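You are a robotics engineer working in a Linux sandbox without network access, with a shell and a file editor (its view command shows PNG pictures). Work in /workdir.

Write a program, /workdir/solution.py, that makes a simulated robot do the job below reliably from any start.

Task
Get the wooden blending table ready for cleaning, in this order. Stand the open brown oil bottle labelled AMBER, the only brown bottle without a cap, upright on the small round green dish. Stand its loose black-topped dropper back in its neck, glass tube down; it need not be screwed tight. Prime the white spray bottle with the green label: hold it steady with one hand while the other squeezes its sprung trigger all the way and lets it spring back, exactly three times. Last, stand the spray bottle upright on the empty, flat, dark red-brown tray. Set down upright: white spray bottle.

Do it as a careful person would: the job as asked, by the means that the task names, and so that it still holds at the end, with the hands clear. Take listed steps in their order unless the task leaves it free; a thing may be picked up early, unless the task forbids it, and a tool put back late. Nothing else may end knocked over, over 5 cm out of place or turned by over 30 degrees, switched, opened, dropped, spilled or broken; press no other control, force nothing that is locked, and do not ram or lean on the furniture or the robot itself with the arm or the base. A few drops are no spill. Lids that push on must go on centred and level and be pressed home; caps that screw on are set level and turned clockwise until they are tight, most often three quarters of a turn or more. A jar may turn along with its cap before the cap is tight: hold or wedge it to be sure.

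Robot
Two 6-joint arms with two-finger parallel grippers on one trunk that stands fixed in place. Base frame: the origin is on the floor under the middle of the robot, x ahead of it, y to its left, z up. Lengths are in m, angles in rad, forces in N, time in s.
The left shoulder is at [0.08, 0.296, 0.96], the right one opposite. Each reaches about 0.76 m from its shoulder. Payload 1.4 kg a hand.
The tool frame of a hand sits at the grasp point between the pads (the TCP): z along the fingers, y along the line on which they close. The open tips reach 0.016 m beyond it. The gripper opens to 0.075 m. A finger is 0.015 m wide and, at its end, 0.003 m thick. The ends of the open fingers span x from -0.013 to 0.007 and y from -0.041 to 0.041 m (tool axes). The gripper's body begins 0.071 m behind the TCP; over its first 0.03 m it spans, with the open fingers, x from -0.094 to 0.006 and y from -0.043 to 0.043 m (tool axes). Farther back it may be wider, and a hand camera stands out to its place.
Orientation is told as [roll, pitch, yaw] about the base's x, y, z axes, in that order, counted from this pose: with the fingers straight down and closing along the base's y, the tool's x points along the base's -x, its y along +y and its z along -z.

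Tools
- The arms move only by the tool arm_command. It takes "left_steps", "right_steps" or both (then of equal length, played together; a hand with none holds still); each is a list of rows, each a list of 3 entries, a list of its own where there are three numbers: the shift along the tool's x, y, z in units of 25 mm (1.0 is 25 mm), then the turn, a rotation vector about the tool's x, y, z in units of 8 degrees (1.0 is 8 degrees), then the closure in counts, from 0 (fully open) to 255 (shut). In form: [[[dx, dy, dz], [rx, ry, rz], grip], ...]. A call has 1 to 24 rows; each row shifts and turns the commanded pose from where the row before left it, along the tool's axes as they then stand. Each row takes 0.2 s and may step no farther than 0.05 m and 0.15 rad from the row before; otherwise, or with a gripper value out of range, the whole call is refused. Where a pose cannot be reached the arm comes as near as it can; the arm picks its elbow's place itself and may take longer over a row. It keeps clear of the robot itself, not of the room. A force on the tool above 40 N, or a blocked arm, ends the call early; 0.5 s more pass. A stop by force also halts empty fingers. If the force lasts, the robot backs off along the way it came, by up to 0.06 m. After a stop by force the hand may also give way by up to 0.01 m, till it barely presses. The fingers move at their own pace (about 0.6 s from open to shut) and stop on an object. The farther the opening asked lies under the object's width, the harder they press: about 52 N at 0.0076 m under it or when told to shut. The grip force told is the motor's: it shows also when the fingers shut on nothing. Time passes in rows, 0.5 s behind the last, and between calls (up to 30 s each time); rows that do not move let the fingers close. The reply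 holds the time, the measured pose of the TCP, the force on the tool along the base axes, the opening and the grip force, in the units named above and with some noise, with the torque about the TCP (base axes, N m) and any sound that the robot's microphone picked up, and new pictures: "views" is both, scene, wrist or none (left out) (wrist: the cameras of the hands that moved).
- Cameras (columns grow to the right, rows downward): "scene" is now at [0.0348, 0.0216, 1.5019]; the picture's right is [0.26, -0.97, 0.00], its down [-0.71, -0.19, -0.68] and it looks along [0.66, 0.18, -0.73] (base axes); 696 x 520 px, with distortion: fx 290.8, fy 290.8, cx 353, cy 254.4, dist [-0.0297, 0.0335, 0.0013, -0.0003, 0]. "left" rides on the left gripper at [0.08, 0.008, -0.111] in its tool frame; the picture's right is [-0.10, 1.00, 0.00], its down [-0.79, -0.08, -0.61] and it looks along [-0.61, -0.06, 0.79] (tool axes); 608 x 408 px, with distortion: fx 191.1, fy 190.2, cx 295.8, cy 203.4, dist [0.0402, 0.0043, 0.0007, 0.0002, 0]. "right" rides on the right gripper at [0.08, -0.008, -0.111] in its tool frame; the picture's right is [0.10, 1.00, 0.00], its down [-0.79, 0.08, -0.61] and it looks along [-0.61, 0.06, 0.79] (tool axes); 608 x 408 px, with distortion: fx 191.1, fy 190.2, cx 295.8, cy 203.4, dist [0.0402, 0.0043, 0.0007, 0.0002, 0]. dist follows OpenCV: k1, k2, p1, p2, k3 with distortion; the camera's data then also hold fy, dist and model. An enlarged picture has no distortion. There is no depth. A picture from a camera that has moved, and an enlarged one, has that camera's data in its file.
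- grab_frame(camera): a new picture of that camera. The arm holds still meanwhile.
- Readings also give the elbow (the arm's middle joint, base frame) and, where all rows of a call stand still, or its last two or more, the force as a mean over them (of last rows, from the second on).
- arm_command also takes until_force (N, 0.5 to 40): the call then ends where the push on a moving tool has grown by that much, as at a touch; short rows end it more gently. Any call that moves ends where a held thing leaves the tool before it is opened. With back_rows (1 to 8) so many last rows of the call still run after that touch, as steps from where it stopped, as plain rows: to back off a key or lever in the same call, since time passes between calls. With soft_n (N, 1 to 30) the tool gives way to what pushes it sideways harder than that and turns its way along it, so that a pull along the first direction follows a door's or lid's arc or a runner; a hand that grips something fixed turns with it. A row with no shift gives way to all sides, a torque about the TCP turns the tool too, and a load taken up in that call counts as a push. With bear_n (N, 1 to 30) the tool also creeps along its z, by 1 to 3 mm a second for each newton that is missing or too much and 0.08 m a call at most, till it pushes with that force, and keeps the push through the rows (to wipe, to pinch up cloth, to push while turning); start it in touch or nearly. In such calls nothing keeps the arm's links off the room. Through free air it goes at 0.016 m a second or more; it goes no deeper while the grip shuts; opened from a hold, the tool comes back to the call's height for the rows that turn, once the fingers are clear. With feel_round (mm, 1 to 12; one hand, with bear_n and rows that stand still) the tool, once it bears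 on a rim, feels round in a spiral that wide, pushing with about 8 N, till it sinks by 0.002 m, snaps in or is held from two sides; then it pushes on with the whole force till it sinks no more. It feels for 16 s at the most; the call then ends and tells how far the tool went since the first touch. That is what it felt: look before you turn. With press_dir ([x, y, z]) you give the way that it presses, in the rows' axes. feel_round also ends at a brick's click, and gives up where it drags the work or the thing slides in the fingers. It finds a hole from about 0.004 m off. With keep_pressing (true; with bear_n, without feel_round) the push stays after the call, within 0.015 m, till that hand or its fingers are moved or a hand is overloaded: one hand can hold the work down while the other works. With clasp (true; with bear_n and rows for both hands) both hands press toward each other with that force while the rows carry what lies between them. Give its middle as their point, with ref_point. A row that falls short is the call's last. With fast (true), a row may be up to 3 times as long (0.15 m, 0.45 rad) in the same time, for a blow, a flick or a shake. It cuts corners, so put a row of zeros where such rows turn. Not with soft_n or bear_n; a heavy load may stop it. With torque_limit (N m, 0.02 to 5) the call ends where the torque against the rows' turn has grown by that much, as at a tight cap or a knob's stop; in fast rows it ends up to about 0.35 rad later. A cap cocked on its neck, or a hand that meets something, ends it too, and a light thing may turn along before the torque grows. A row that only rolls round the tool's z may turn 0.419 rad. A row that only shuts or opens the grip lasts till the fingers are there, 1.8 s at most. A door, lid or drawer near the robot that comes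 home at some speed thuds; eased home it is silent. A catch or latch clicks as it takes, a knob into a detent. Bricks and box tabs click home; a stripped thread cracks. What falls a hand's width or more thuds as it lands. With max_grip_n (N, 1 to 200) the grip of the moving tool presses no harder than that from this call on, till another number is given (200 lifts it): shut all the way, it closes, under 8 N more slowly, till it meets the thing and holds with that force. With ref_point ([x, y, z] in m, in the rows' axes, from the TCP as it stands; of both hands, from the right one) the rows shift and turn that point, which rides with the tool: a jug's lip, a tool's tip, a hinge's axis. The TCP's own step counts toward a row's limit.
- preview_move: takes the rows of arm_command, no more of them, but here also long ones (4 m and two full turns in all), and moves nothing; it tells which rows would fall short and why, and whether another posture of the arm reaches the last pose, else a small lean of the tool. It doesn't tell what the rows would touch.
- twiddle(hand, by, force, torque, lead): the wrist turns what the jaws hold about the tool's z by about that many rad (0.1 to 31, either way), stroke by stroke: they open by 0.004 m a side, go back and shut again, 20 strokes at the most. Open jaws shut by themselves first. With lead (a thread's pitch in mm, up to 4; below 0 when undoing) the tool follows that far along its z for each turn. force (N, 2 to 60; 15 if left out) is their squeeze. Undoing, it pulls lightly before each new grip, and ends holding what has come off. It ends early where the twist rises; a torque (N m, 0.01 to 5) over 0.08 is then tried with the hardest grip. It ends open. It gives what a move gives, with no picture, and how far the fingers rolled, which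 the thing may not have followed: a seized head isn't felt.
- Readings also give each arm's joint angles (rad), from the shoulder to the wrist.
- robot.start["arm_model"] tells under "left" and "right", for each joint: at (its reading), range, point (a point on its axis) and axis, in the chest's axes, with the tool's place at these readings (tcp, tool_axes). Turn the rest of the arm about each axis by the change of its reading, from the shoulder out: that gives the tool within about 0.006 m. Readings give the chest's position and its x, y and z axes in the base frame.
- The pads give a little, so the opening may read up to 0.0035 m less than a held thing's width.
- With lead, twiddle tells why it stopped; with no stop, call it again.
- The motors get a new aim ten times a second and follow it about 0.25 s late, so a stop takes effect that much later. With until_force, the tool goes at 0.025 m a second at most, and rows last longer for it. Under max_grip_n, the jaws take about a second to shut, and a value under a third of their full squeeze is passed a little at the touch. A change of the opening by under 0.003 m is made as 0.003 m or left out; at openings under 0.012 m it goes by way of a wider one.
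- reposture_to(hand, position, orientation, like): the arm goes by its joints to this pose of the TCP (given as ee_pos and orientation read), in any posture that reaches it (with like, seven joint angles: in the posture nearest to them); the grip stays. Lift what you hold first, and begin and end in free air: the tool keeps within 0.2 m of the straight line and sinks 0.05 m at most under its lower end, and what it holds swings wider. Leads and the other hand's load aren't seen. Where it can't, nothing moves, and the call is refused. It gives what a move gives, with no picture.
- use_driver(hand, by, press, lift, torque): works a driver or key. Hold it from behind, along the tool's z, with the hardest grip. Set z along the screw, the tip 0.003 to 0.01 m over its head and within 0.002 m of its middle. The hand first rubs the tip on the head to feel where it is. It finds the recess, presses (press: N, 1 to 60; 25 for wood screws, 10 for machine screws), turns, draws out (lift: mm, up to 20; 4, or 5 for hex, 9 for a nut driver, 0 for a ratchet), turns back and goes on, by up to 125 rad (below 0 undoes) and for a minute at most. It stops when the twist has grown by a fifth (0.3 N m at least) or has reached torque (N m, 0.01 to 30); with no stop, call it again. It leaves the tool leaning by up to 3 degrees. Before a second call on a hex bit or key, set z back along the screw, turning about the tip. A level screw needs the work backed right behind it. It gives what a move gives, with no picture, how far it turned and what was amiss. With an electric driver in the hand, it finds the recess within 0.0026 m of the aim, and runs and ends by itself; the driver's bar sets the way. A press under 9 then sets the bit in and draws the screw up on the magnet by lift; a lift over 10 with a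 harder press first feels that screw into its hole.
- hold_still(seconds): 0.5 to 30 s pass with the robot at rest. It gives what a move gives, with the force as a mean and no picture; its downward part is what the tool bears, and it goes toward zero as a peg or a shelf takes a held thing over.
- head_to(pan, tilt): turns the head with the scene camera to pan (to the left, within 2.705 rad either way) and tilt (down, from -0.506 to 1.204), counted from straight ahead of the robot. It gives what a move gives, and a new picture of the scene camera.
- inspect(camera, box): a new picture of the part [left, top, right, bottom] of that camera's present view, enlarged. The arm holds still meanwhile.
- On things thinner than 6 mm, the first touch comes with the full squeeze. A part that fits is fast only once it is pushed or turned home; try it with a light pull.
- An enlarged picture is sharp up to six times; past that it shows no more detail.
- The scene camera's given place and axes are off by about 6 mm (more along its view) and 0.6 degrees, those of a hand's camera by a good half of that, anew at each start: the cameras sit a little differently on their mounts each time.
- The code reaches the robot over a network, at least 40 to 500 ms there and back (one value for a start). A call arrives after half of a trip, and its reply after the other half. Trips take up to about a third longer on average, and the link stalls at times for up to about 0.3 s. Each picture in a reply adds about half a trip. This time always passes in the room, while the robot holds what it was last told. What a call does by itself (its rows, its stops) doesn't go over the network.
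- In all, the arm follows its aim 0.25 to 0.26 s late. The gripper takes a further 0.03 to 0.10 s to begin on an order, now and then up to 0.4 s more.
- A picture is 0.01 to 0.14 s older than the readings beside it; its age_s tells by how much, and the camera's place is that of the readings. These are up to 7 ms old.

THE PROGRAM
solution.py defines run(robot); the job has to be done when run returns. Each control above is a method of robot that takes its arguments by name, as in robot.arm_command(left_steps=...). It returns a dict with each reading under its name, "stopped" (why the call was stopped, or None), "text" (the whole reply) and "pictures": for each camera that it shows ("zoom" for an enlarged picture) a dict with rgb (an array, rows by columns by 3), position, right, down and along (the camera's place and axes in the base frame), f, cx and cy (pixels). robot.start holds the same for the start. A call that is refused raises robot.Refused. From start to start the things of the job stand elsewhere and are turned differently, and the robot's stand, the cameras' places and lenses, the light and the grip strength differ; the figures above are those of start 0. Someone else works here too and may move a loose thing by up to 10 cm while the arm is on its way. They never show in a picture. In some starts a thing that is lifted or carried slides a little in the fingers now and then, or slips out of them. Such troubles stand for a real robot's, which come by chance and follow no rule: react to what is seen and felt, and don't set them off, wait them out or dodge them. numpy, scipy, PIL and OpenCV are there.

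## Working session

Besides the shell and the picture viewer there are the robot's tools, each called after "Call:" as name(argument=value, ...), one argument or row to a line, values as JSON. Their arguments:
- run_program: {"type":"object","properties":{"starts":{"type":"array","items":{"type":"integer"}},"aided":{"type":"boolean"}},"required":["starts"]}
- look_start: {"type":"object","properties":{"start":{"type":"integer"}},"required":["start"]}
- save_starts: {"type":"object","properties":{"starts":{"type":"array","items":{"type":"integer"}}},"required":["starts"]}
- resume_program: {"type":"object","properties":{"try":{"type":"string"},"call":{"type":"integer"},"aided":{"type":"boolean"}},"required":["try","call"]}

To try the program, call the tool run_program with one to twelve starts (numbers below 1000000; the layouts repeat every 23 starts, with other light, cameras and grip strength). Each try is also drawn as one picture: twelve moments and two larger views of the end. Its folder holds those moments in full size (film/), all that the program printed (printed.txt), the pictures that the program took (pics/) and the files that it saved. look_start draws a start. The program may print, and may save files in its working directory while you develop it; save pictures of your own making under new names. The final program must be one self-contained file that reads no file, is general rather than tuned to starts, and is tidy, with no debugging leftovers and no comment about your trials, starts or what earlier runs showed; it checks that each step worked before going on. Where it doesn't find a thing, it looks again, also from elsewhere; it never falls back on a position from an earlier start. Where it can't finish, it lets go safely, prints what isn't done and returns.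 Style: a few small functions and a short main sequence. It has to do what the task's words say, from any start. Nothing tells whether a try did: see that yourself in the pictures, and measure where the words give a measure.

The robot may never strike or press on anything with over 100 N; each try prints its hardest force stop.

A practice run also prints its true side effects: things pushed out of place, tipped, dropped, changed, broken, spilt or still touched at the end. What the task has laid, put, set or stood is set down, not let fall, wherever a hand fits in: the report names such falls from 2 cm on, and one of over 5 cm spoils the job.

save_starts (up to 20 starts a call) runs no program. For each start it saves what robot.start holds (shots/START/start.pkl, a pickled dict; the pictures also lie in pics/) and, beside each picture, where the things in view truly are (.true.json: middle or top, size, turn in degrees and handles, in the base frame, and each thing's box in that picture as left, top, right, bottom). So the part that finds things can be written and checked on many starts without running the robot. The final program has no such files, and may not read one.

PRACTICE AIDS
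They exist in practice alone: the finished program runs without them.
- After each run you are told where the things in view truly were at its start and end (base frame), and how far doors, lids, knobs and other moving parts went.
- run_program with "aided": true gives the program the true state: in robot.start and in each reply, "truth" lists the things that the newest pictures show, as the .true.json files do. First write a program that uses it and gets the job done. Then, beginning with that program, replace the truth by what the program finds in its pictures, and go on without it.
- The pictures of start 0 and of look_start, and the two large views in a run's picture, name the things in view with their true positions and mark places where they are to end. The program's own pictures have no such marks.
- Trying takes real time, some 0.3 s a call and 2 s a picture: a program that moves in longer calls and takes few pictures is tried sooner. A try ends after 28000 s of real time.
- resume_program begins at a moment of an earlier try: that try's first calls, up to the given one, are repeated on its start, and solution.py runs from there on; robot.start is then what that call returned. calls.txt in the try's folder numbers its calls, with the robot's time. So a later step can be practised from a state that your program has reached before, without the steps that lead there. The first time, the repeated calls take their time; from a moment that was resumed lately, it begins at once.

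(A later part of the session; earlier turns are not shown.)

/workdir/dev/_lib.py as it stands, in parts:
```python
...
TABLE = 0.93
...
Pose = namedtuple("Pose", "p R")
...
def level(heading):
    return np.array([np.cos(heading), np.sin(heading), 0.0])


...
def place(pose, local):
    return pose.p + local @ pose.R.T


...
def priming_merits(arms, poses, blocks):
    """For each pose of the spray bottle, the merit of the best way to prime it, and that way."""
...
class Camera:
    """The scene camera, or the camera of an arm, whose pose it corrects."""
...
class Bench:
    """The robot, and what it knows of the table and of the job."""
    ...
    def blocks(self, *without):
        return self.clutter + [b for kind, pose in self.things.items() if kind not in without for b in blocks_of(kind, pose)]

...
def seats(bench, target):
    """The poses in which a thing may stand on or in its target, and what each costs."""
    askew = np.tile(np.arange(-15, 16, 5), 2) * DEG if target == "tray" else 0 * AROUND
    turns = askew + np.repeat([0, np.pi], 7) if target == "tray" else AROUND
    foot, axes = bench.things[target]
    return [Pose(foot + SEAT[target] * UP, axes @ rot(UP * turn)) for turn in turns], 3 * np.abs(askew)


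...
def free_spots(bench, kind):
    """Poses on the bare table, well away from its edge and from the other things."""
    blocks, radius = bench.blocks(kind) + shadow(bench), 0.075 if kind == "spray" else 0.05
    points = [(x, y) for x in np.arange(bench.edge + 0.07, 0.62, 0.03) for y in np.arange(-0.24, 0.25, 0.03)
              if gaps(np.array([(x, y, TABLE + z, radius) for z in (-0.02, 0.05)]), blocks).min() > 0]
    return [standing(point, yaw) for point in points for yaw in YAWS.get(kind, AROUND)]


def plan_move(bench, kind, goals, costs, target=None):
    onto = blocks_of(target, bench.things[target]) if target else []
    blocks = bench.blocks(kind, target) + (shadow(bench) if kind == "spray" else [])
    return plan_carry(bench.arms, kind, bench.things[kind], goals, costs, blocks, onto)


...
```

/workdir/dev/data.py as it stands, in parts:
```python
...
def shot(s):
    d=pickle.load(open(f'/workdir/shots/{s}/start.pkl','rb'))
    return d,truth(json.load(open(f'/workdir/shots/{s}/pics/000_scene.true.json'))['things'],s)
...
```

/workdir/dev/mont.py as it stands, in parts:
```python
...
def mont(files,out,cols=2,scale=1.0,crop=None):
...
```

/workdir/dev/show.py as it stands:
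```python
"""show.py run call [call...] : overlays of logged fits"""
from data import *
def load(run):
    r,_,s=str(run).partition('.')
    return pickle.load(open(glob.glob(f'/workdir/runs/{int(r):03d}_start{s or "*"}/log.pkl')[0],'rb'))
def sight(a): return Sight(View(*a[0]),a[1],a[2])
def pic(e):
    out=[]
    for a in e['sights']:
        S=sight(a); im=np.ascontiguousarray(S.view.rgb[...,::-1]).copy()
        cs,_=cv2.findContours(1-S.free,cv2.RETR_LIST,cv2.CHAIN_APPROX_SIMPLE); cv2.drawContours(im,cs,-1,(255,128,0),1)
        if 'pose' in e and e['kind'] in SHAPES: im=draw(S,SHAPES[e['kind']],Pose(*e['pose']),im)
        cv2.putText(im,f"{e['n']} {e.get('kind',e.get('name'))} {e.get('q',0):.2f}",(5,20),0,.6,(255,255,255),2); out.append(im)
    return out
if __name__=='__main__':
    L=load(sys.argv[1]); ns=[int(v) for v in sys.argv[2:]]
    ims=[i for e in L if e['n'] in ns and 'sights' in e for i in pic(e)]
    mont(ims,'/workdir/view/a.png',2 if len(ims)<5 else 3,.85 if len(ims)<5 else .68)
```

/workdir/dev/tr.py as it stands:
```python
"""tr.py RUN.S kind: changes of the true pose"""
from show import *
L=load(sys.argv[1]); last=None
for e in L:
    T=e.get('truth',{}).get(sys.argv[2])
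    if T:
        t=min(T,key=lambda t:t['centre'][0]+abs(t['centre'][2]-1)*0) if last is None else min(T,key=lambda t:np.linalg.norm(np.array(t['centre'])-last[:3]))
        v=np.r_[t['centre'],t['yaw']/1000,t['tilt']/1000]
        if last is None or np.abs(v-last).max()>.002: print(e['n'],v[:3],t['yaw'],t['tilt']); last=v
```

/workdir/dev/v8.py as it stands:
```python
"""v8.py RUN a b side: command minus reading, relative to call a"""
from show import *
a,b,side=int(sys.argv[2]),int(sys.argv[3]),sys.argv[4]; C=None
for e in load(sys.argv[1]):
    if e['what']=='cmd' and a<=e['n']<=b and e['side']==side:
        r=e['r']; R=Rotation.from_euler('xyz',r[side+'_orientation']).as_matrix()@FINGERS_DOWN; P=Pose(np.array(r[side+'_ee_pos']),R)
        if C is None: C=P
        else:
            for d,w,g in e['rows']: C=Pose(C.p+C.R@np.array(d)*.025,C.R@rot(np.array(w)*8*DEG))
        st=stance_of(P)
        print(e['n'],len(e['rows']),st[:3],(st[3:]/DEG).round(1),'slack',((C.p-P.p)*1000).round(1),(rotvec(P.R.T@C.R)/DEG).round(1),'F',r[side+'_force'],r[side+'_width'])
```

```bash
cd /workdir && for d in runs/02[0-2]_*; do f=$(ls $d/log.txt $d/printed.txt 2>/dev/null | head -1); echo "== $d"; grep -E "PLAN (bottle|dropper)|fit (bottle|dropper)" $f | grep -A1 PLAN | grep fit | cut -c1-120; done; cd dev; python v8.py 22.13 72 82 left; python v8.py 22.8 24 42 right
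```

```text
== runs/020_start0
#93 t138   fit bottle q0.83 -guess [-0.3  0.4  0.4] -true [-7.6 -7.5  2.7] lean 1.4/1
#138 t195   fit dropper q0.99 -guess [-2.   0.2 -0.3] -true [-2.7 -6.1 -3.5] lean 0.3/1
== runs/020_start1
#33 t42   fit bottle q0.61 -guess [-1.8  4.1  0.7] -true [-0.2 -2.7  2.5] lean 1.1/1
#75 t91   fit dropper q0.83 -guess [-0.5  1.2  0.1] -true [ 2.5 -2.5 -2.8] lean 0.8/1
== runs/020_start2
#88 t106   fit bottle q0.59 -guess [-1.8 -2.8  0.1] -true [2.9 0.6 1.1] lean 0.4/1
#139 t161   fit dropper q0.81 -guess [ 0.5 -1.4  0.1] -true [ 6.8  1.  -2.7] lean 3.1/3
== runs/020_start3
#85 t117   fit bottle q0.82 -guess [ 0.5 -1.3 -0.1] -true [-2.7 -4.4  1.5] lean 0.3/0
#124 t165   fit dropper q0.83 -guess [-2.1  0.2  0.2] -true [-2.1 -1.  -2.1] lean 1.4/1
== runs/021_start4
#91 t135   fit bottle q0.69 -guess [-0.9 -5.1  0.7] -true [ 4.2 -0.8  1.4] lean 4.9/4
#136 t199   fit dropper q0.88 -guess [-0.6  0.8  0.2] -true [ 7.8 -2.4 -2.1] lean 3.9/5
== runs/021_start5
#89 t100   fit bottle q0.66 -guess [ 0.8  1.  -0.3] -true [1.  1.2 1.4] lean 1.2/1
#128 t142   fit dropper q0.90 -guess [-1.8  0.3  0. ] -true [ 5.9  0.8 -4.1] lean 0.3/0
== runs/021_start6
#31 t40   fit bottle q0.83 -guess [-1.9  0.8  0.3] -true [-1.1  6.6  2. ] lean 0.8/0
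#76 t94   fit dropper q0.91 -guess [-1.7  0.3  0.3] -true [ 4.5  7.6 -3.3] lean 1.0/1
== runs/021_start7
#93 t95   fit bottle q0.84 -guess [-0.9 -0.1 -1. ] -true [-2.9 -0.8  1.1] lean 0.2/0
#134 t135   fit dropper q0.97 -guess [-2.5 -0.9  0.7] -true [ 1.5  0.7 -4.2] lean 1.5/2
== runs/021_start8
#254 t294   fit bottle q0.68 -guess [ 2.3 -3.6  0.4] -true [-3.9 -1.7  1.4] lean 0.7/0
#297 t340   fit dropper q0.96 -guess [-4.2  2.5 -0.2] -true [-0.4 -1.8 -2.3] lean 1.1/1
== runs/021_start9
#95 t100   fit bottle q0.68 -guess [-0.9  1.2  1.4] -true [ 7.8 -1.1  0.9] lean 2.0/2
#136 t139   fit dropper q0.84 -guess [-1.9  1.9  0.9] -true [ 9.2  0.7 -2.5] lean 0.6/1
== runs/022_start10
#30 t37   fit bottle q0.89 -guess [-1.6  0.4  0.7] -true [-4.6  4.3  1.3] lean 0.7/1
#77 t88   fit dropper q0.92 -guess [-1.7  0.2  0.3] -true [-0.6  2.6 -3.4] lean 1.7/1
== runs/022_start12
#32 t49   fit bottle q0.61 -guess [-0.1  0.4 -0.2] -true [-11.7  -4.1   1.1] lean 1.2/1
#77 t110   fit dropper q0.83 -guess [-0.9  2.5  1. ] -true [-9.1 -2.4 -4. ] lean 2.7/2
== runs/022_start13
#114 t132   fit bottle q0.81 -guess [-2.5  0.5 -0.3] -true [6.1 5.8 2.1] lean 1.1/1
#159 t174   fit dropper q0.76 -guess [-0.2  2.  -0.2] -true [10.7  6.8 -2.8] lean 1.0/1
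== runs/022_start14
#33 t44   fit bottle q0.65 -guess [-1.1  0.5 -0. ] -true [-7.4  1.4  3. ] lean 1.6/1
#80 t96   fit dropper q0.92 -guess [-3.2  1.3  0.1] -true [ 4.   2.1 -3.5] lean 0.2/1
== runs/022_start4
#97 t142   fit bottle q0.70 -guess [-0.7  1.1  0.8] -true [ 6.8 -1.5 -0.8] lean 2.7/2
#145 t209   fit dropper q1.00 -guess [-1.7 -1.8  0.8] -true [ 3.9 -1.4 -3.9] lean 1.4/2
== runs/022_start8
72 10 [0.631 0.283 0.993] [18.3 33.8] slack [0. 0. 0.] [0. 0. 0.] F [-5.3, 0.9, -0.5] 0.0749
73 1 [0.64  0.284 0.989] [18.5 33.7] slack [-1.2 -0.7 -0.4] [0.2 0.4 0.1] F [-10.5, 1.0, -3.8] 0.0749
76 1 [0.641 0.286 0.99 ] [18.1 33.9] slack [-2.1  0.1 -1.4] [-0.2  0.9  0.1] F [-7.9, 0.5, -1.6] 0.0749
77 1 [0.641 0.286 0.99 ] [18.2 33.9] slack [-2.2 -0.1 -1.8] [-0.1  0.9  0.1] F [-5.8, 0.5, 0.0] 0.0448
78 2 [0.639 0.286 0.998] [18.2 34.6] slack [-0.8  0.1  2.4] [ 0.1  0.2 -0.1] F [-6.8, 0.9, -2.1] 0.0448
79 2 [0.643 0.287 1.017] [18.4 33.5] slack [-3.4 -0.5 -0.2] [0.2 0.6 0. ] F [-4.2, -0.7, -0.4] 0.0334
80 1 [0.644 0.286 1.016] [18.5 33.4] slack [-3.8  0.2  0.4] [0.3 0.8 0.1] F [-0.3, -0.4, -1.6] 0.0749
81 10 [0.576 0.261 1.062] [17.9 33.8] slack [-5.9  0.5  5.4] [-0.3  0.4  0. ] F [5.1, -0.3, 0.4] 0.0749
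82 16 [0.223 0.401 1.155] [28.7 39.5] slack [-3.5 -0.2  6.3] [0.2 0.2 0.3] F [1.9, -1.6, -3.0] 0.0749
24 1 [ 0.483 -0.098  1.111] [33.3  1. ] slack [0. 0. 0.] [0. 0. 0.] F [0.2, 0.1, 1.4] 0.0562
25 1 [ 0.482 -0.098  1.105] [33.5  1.8] slack [0.7 0.  2.5] [ 0.2 -0.2 -0. ] F [-0.9, 0.2, -0.2] 0.0562
26 1 [ 0.482 -0.098  1.103] [33.5  2.3] slack [ 1.  -0.1  4.3] [ 0.2 -0.6  0. ] F [-1.8, -0.9, 1.6] 0.0316
27 2 [ 0.481 -0.097  1.104] [33.5  3.1] slack [ 1.  -0.7 15.6] [ 0.1 -1.4  0. ] F [-1.0, -0.5, -2.6] 0.0316
28 2 [ 0.482 -0.098  1.106] [33.5  4.2] slack [ 0.7 -1.  25.4] [ 0.1 -3.4 -0.2] F [-4.3, -1.6, -6.7] 0.0316
29 2 [ 0.482 -0.098  1.106] [33.4  4.1] slack [ 0.4 -1.5 34.8] [-0.1 -5.2 -0.5] F [3.4, 1.2, -2.4] 0.0316
30 1 [ 0.482 -0.098  1.107] [33.4  4.1] slack [ 0.1 -1.8 43.8] [-0.1 -7.  -0.8] F [3.3, 1.1, -4.0] 0.0316
31 1 [ 0.482 -0.099  1.107] [33.4  4. ] slack [-0.2 -1.3 52.3] [-0.2 -8.7 -1. ] F [0.5, 0.5, -7.7] 0.0316
32 1 [ 0.481 -0.098  1.107] [33.3  3.9] slack [-0.3 -1.4 60.6] [ -0.4 -10.4  -1.4] F [1.7, -0.5, -5.5] 0.0316
33 1 [ 0.482 -0.098  1.107] [33.3  3.9] slack [-0.7 -1.2 68.7] [ -0.7 -12.   -1.8] F [-1.6, -0.6, -5.9] 0.0316
34 1 [ 0.482 -0.098  1.108] [33.4  3.8] slack [-1.  -1.1 76.5] [ -0.8 -13.5  -2.1] F [-0.1, 0.2, -5.6] 0.0316
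35 1 [ 0.481 -0.098  1.108] [33.4  3.7] slack [-1.1 -1.5 84.1] [ -0.9 -14.9  -2.6] F [1.8, 0.9, -2.5] 0.0316
36 1 [ 0.482 -0.098  1.108] [33.4  3.7] slack [-1.2 -1.5 91.4] [ -1.  -16.3  -3.1] F [-0.9, -0.5, -8.5] 0.0316
37 1 [ 0.481 -0.097  1.11 ] [34.1  3.3] slack [-1.  -2.9 96.8] [ -0.5 -17.2  -3.8] F [-1.2, 0.7, -7.3] 0.0316
38 4 [ 0.486 -0.096  1.147] [33.8  1.1] slack [-6.  -5.1 93.3] [ -0.1 -16.   -3. ] F [0.4, 0.1, 0.5] 0.0
39 1 [ 0.488 -0.097  1.152] [33.2 -0.2] slack [-8.2 -4.  88.1] [ -0.8 -14.7  -2.6] F [0.7, 0.1, -1.1] 0.0554
40 9 [ 0.417 -0.139  1.156] [33.7 -1.2] slack [-5.7 -6.7 60.9] [ -0.5 -13.8  -2.2] F [4.6, 3.2, 2.7] 0.0554
41 16 [ 0.239 -0.403  1.127] [-31.9  43. ] slack [ 7.1  1.3 -0.5] [-8.4 -8.3  8.3] F [0.6, 1.5, -1.4] 0.0554
```

```bash
cd /workdir/dev && ls && cat > pl.py <<'E'
from show import *
import time
class R: pass
def bench_of(run,n):
    e=[e for e in load(run) if e['what']=='state' and e['n']<=n][-1]
    r=R(); r.start,_=shot(int(run.split('.')[1])%23); Camera.find_mount=lambda *a:None; b=Bench(r)
    b.things={k:Pose(*v) for k,v in e['things'].items()}; b.clutter=e['clutter']; b.edge=e['edge']; b.seen=set(b.things)
    return b
def plot(b,extra=()):
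    im=np.full((700,900,3),255,np.uint8); px=lambda x,y:(int(450-y*800),int(700-x*800))
    for k,blk in enumerate(b.blocks()):
        x,y,yaw,l,w,r,lo,hi=blk; c=np.array([x,y]); a=level(yaw)[:2]; n=np.array([-a[1],a[0]])
        P=np.array([px(*(c+s*l*a+t*w*n)) for s,t in ((1,1),(1,-1),(-1,-1),(-1,1))]); cv2.polylines(im,[P],True,(180,180,180) if k<len(b.clutter) else (200,120,0) if hi>TABLE else (0,180,0),max(1,int(r*1600)))
    for k,p in b.things.items(): cv2.putText(im,k,px(*p.p[:2]),0,.5,(0,0,0))
    for p in [b.things['spray']]+list(extra): cv2.line(im,px(*p.p[:2]),px(*place(p,np.array([.07,0,0]))[:2]),(0,0,255),2)
    cv2.line(im,px(b.edge,-1),px(b.edge,1),(0,0,0))
    for a in b.arms: cv2.circle(im,px(*a.base[:2]),8,(0,0,0),-1)
    return im
if __name__=='__main__':
    ims=[]
    for run,n in (('22.13',211),('22.13',257),('22.8',47),('22.8',96)):
        b=bench_of(run,n); ims.append(plot(b))
        print(run,n,b.edge,priming_merits(b.arms,[b.things['spray']],b.blocks('spray'))[0],len(free_spots(b,'spray'))/24, [k for k in b.things])
        for kind,t in (('bottle','dish'),('spray','tray')):
            p=plan_move(b,kind,*seats(b,t),t); print('  ',kind,p and (p.arm.side,p.grasp[:4]))
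    mont(ims,'/workdir/view/a.png',2,.8)
E
python pl.py
```

```text
_lib.py
arm0.py
base.py
big.py
build.sh
c2.py
c3.py
c4.py
calib.py
cm.py
col.py
data.py
e.py
e1.py
e2.py
e3.py
e4.py
e5.py
e6.py
e7.py
e8.py
e9.py
ed.py
f1.py
f2.py
f3.py
f4.py
f5.py
f6.py
f7.py
h1.py
hook.py
joints.py
manh.py
mont.py
p.sh
prof.py
qs.py
rect.py
redo.py
req.py
res.py
sh2.py
show.py
sol_021.py
t1.py
t2.py
t3.py
t4.py
t5.py
tr.py
v1.py
v2.py
v3.py
v4.py
v5.py
v6.py
v7.py
v8.py
22.13 211 0.28500000000000003 [4.128] 89.0 ['spray', 'dropper', 'bottle', 'dish', 'tray']
   bottle None
   spray ('left', (0.188, 0.004, 0, 1.0471975511965976))
22.13 257 0.28 [3.891] 89.0 ['spray', 'dropper', 'bottle', 'dish', 'tray']
   bottle None
   spray ('left', (0.188, 0.004, 0, 1.0471975511965976))
22.8 47 0.3850000000000001 [-inf] 40.0 ['spray', 'dropper', 'bottle', 'dish', 'tray']
   bottle None
   spray ('right', (0.188, 0.004, 0, 0.7853981633974483))
22.8 96 0.3850000000000001 [3.752] 41.0 ['spray', 'dropper', 'bottle', 'dish', 'tray']
   bottle None
   spray ('right', (0.188, 0.004, 0, 0.2617993877991494))
```

View /workdir/view/a.png

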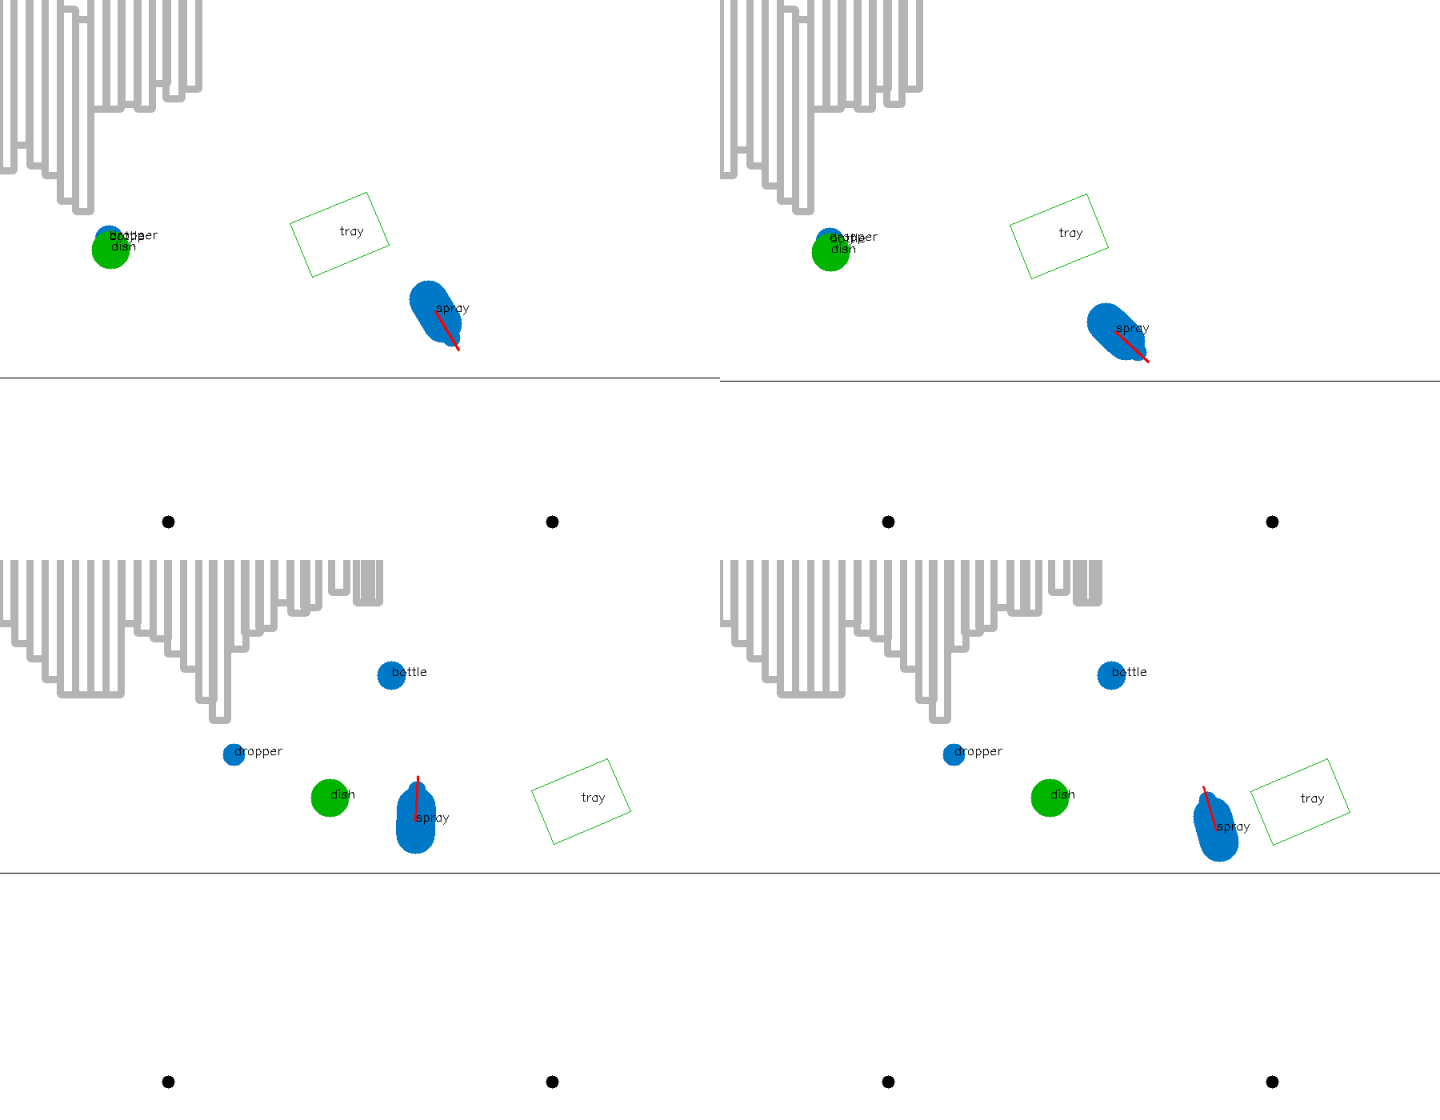

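```bash
cd /workdir/dev && for r in 22.13 22.14 22.12 22.10; do echo == $r; python tr.py $r bottle; done; sed -n '/^#110/,/^#133/p' ../runs/022_start13/log.txt | cut -c1-150;  sed -n '/^#29/,/^#58/p' ../runs/022_start14/log.txt | cut -c1-150; grep COLLAR ../runs/022*/log.txt | cut -c1-150
```

```text
== 22.13
4 [0.612 0.457 0.977] -43.0 0
214 [0.493 0.383 0.981] -39.0 0
== 22.14
4 [0.679 0.155 0.977] 9.0 0
30 [0.712 0.257 0.977] -43.0 0
54 [0.5   0.196 0.981] 9.0 0
138 [0.507 0.188 0.981] 0.0 1
== 22.12
4 [0.707 0.025 0.977] 87.0 0
31 [0.816 0.049 0.994] -145.0 0
48 [0.43  0.072 0.981] 78.0 0
== 22.10
4 [0.636 0.187 0.977] -33.0 0
27 [0.712 0.257 0.977] -43.0 0
47 [0.438 0.184 0.981] -63.0 0
112 [0.435 0.188 0.981] -65.0 0
#291 t331   locate spray q0.68 -guess [14.5 -5.3  0. ] -true [ 3.1  2.1 -0.9] lean 1.5/2 yaw 149/151
#291 t331   fit spray q0.75 -guess [ 8.8 -3.1 -0.3] -true [ 0.5  3.1 -1.2] lean 0.6/2 yaw 149/151
#291 t331 REL est [ 10.1  -3.3 133.8] err [ 3.1 -0.3 -1.2]
#291 t331 SETBACK the spray bottle is not in the middle of the tray
#307 t348   locate tray q0.82 -guess [-0.7 -1.1 -0. ] -true [-3.3  2.4 -0. ] lean 0.0/0 yaw 150/150
#307 t348 SURVEY unseen [] gone ['spray'] edge 0.385 clutter 23
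#311 t350   locate spray q0.73 -guess [-3.7  0.1  0. ] -true [-4.1  4.2  0.8] lean 1.6/1 yaw 147/149
#311 t350   fit spray q0.82 -guess [-4.3  0.9 -0. ] -true [-4.3  4.5  0.7] lean 1.8/1 yaw 147/149
#311 t350 REL est [ -2.    2.1 172.8] err [-1.   2.1  0.8]
#318 t356   locate spray q0.70 -guess [ 0.4  0.3 -0. ] -true [-2.7  4.  -0.5] lean 0.9/2 yaw 149/151
#318 t356   fit spray q0.75 -guess [0.9 0.1 0. ] -true [-2.5  3.9 -0.5] lean 0.9/2 yaw 149/151
#318 t356 REL est [  0.8  -2.4 152.6] err [ 0.8  1.6 -0.4]
#322 t359   locate spray q0.70 -guess [ 1.1  0.1 -0. ] -true [-2.6  4.3  0.3] lean 0.0/1 yaw 150/151
#322 t359   fit spray q0.75 -guess [ 0.8 -0.3 -0. ] -true [-2.7  4.1  0.3] lean 0.2/1 yaw 150/151
#322 t359 REL est [  1.6  -0.3 151.4] err [0.6 1.7 0.4]
#322 t359 lower from [ 1.5 -0.6 18.4]
#325 t367 lowered to [-0.1  3.6 -0. ]
#327 t367   locate spray q0.69 -guess [ 2.6 -1.2 -0. ] -true [-0.2  2.6 -0.6] lean 0.5/1 yaw 150/151
#327 t367   fit spray q0.78 -guess [-0.6 -1.3 -0.1] -true [-1.6  2.7 -0.7] lean 0.4/1 yaw 150/151
#327 t367 REL est [  0.7   1.3 134.3] err [ 1.7  0.3 -0.7]
#333 t380   locate spray q0.74 -guess [ 1.1 -1.1 -0.1] -true [-0.2  2.1 -2.1] lean 0.1/0 yaw 151/151
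#334 t380   locate dropper q0.70 -guess [-1.7  0.5  0. ] -true [-3.1  1.7 -0.9] lean 0.0/0
#335 t380   locate bottle q0.62 -guess [-1.8  0.5  0. ] -true [-3.   1.8 -0.3] lean 0.0/0
#336 t380   locate dish q0.98 -guess [-1.9  0.5  0. ] -true [-4.6  0.9  0.2] lean 0.0/0
#337 t380   locate tray q0.82 -guess [-0.3  1.9 -0. ] -true [-3.6  4.3 -0. ] lean 0.0/0 yaw 150/150
#337 t380 SURVEY unseen [] gone [] edge 0.38 clutter 23
../runs/022_start10/log.txt:#113 t110 COLLAR True true [ 0.  0. 29.] 0 0
../runs/022_start12/log.txt:#98 t130 COLLAR True true [ 0.  0. 29.] 0 0
../runs/022_start13/log.txt:#202 t200 COLLAR True true [ 0.  0. 29.] 0 0
../runs/022_start14/log.txt:#124 t131 COLLAR False true [ 0.  0. 38.] 16 0
../runs/022_start14/log.txt:#139 t147 COLLAR True true [ 0.  1. 30.] 1 1
../runs/022_start4/log.txt:#167 t233 COLLAR True true [ 0.  0. 29.] 0 0
```

```bash
cd /workdir/dev && awk -F'[# ]' '$2>=108 && $2<=215' ../runs/022_start13/log.txt | cut -c1-140 | grep -v "tube px"; python v8.py 22.13 116 128 left
```

```text
#111 t132   locate dish q0.69 -guess [ 0.2 -2.3  0. ] -true [5.8 2.9 0.2] lean 0.0/0
#113 t132   locate dish q0.88 -guess [ 6.  -3.1  0.2] -true [11.5  2.1  0.3] lean 0.0/0
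#113 t132 HAND left shift [ 6.1  7.3 -0.4] turn [ 1.2  0.3 -3.7]
#114 t132   fit bottle q0.81 -guess [-2.5  0.5 -0.3] -true [6.1 5.8 2.1] lean 1.1/1
#114 t132 REL est [-5.5  1.5 68.9] err [0.5 0.5 1.9]
#121 t136   locate dish q0.75 -guess [-0.3  1.1 -1.3] -true [ 5.3  6.4 -1.2] lean 0.0/0
#122 t136   fit bottle q0.82 -guess [ 0.7 -0.5  1.2] -true [6.2 4.8 2.4] lean 0.7/0
#122 t136 REL est [ 1.6  0.5 64.3] err [ 0.6 -0.5  2.3]
#122 t136 lower from [ 1.   0.4 18.8]
#124 t140 lowered to [2.2 1.2 0. ]
#129 t147   locate spray q0.65 -guess [-0.1  0.4  0.3] -true [ 7.4 -3.9  0.9] lean 0.1/0 yaw -149/-151
#130 t147   locate dropper q0.80 -guess [-0.5  0.1  0.1] -true [7.1 8.7 0.3] lean 0.0/0
#131 t147   locate bottle q0.41 -guess [6.  3.6 0. ] -true [ 9.6  7.8 -0.3] lean 0.0/0
#132 t147   locate dish q0.68 -guess [-0.7 -1.9  0. ] -true [4.9 3.4 0.2] lean 0.0/0
#133 t147   locate tray q0.49 -guess [0.2 0.2 0.1] -true [ 5.7 -3.8  0.4] lean 0.1/0 yaw 113/-68
#133 t147 SURVEY unseen [] gone [] edge 0.285 clutter 17
#133 t147 PLAN dropper -> bottle left z0.076 p45 h10->-10 [0.477 0.509] [0.493 0.392]
#136 t151   locate dropper q0.81 -guess [-0.4 -0.5  0. ] -true [6.7 8.1 0.4] lean 0.0/0
#138 t151   locate dropper q0.76 -guess [ 4.7 -8.5 -0.2] -true [11.8  0.2  0.1] lean 0.0/0
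#138 t151 HAND left shift [ 6.5 11.9 -0.3] turn [ 1.2 -0.1 -4.2]
#146 t159   locate dropper q0.72 -guess [-0.2  0.6  0.6] -true [6.9 9.3 1. ] lean 0.0/0
#150 t166 shut left 0.0266 17.6 shift [ 6.6 11.3 -0.9] turn [ 1.1  0.1 -4. ]
#156 t174   locate bottle q0.41 -guess [-0. -0.  0.] -true [ 9.6  7.8 -0.3] lean 0.0/0
#158 t174   locate bottle q0.88 -guess [-3.9  0.2  2.7] -true [5.7 8.1 2.4] lean 0.0/0
#158 t174 HAND left shift [10.5 11.1 -3.6] turn [ 0.9 -0.1 -4.2]
#159 t174   fit dropper q0.76 -guess [-0.2  2.  -0.2] -true [10.7  6.8 -2.8] lean 1.0/1
#161 t174   fit dropper q0.79 -guess [ 2.1  1.4 -0.3] -true [12.1  6.5 -2.8] lean 1.7/1
#161 t174 REL est [  4.4   2.7 110.5] err [ 2.4 -1.3 -2.5]
#168 t179   locate bottle q0.75 -guess [-0.7  1.   0.1] -true [ 8.9  8.8 -0.2] lean 0.0/0
#169 t179   fit dropper q0.76 -guess [-0.5  0.8  0.2] -true [11.4  7.2 -3.1] lean 0.2/2
#171 t179   fit dropper q0.78 -guess [ 2.3 -0.7  0.1] -true [13.2  6.3 -3.2] lean 1.2/2
#171 t179 REL est [  1.6  -1.5 106.1] err [ 3.6 -1.5 -2.9]
#176 t183   locate bottle q0.79 -guess [-0.7 -0.7 -0.6] -true [ 8.9  7.2 -0.9] lean 0.0/0
#177 t183   fit dropper q0.80 -guess [-0.7  1.5  0.3] -true [13.4  7.4 -3.5] lean 0.9/3
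#179 t183   fit dropper q0.66 -guess [-7.2  1.6  0.1] -true [ 8.8  7.8 -3.6] lean 1.9/3
#179 t183 REL est [ -5.9   3.  109.7] err [-0.9 -0.  -3.3]
#184 t186   locate bottle q0.76 -guess [0.7 0.1 0.3] -true [10.4  7.9 -0. ] lean 0.0/0
#185 t186   fit dropper q0.74 -guess [ 2.7 -0.4  0.4] -true [10.4  7.3 -3.1] lean 0.6/1
#187 t186   fit dropper q0.70 -guess [ 4.3 -0.9  0.2] -true [ 8.6  7.8 -3.4] lean 4.1/1
#187 t186 REL est [  0.9  -1.1 108.9] err [-1.1 -0.1 -3.1]
#201 t200   locate bottle q0.58 -guess [10.1 -1.1 -0.8] -true [ 9.7  7.8 -1.1] lean 0.0/0
#202 t200   fit dropper q0.66 -guess [ 1.5  0.1 -1.3] -true [ 1.   8.8 -2.1] lean 0.3/0
#202 t200 COLLAR True true [ 0.  0. 29.] 0 0
#207 t208   locate spray q0.65 -guess [-2.2  1.5  0.3] -true [ 5.2 -2.4  1.2] lean 0.1/0 yaw -149/-151
#208 t208   locate dropper q0.65 -guess [9.2 0.4 0. ] -true [ 8.8  9.2 -0.8] lean 0.0/0
#209 t208   locate bottle q0.37 -guess [ 7.6 -0.5  0. ] -true [ 7.2  8.3 -0.3] lean 0.0/0
#210 t208   locate dish q0.70 -guess [-2.   2.7  0. ] -true [2.9 6.1 0.2] lean 0.0/0
#211 t208   locate tray q0.56 -guess [-2.5  1.7  0.1] -true [ 3.2 -2.1  0.5] lean 0.1/0 yaw 112/-68
#211 t208 SURVEY unseen [] gone [] edge 0.285 clutter 17
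#211 t208 PLAN spray -> None left z0.188 p0 h-74->-60 [ 0.388 -0.118] [ 0.355 -0.06 ]
#214 t220   locate spray q0.66 -guess [-0.5  0.2  0.3] -true [ 4.8 -2.3  1.5] lean 0.2/0 yaw -149/-151
116 1 [0.481 0.385 1.009] [ 8.5 34.2] slack [0. 0. 0.] [0. 0. 0.] F [-0.9, 0.0, 1.2] 0.0448
117 1 [0.482 0.385 1.008] [ 9.  34.4] slack [0.9 0.4 2.6] [ 0.2 -0.3 -0.3] F [-3.1, -1.2, -0.8] 0.0448
118 1 [0.483 0.385 1.008] [ 8.9 34.3] slack [0.2 0.7 4.8] [ 0.3 -0.5 -0.6] F [-4.1, -1.2, -2.4] 0.0448
119 1 [0.484 0.386 1.01 ] [ 9.  34.2] slack [-0.9 -0.1  5.6] [ 0.3 -0.5 -0.6] F [-1.3, -1.9, -3.1] 0.0448
123 3 [0.483 0.385 0.998] [ 9.  33.6] slack [-2.   0.5  4.1] [ 0.5 -0.6 -0.5] F [3.6, 1.1, 1.5] 0.0448
124 3 [0.483 0.386 0.993] [ 9.1 32.6] slack [-5.6  0.1 -5.3] [ 0.5  1.4 -0.1] F [1.5, 0.4, 2.6] 0.0448
125 1 [0.483 0.386 0.992] [ 8.9 32.7] slack [-5.4  0.4 -4.5] [ 0.5  1.3 -0.4] F [-0.9, -0.9, 1.1] 0.0749
126 10 [0.413 0.374 1.041] [ 9.1 33.1] slack [-8.  -0.1 -2.1] [ 0.5  0.9 -0.2] F [2.6, 0.1, 1.8] 0.0749
127 9 [0.226 0.399 1.146] [28.  39.8] slack [-5.1 -0.6  5.4] [ 0.3  0.6 -0.2] F [0.6, 1.7, -2.0] 0.0749
```

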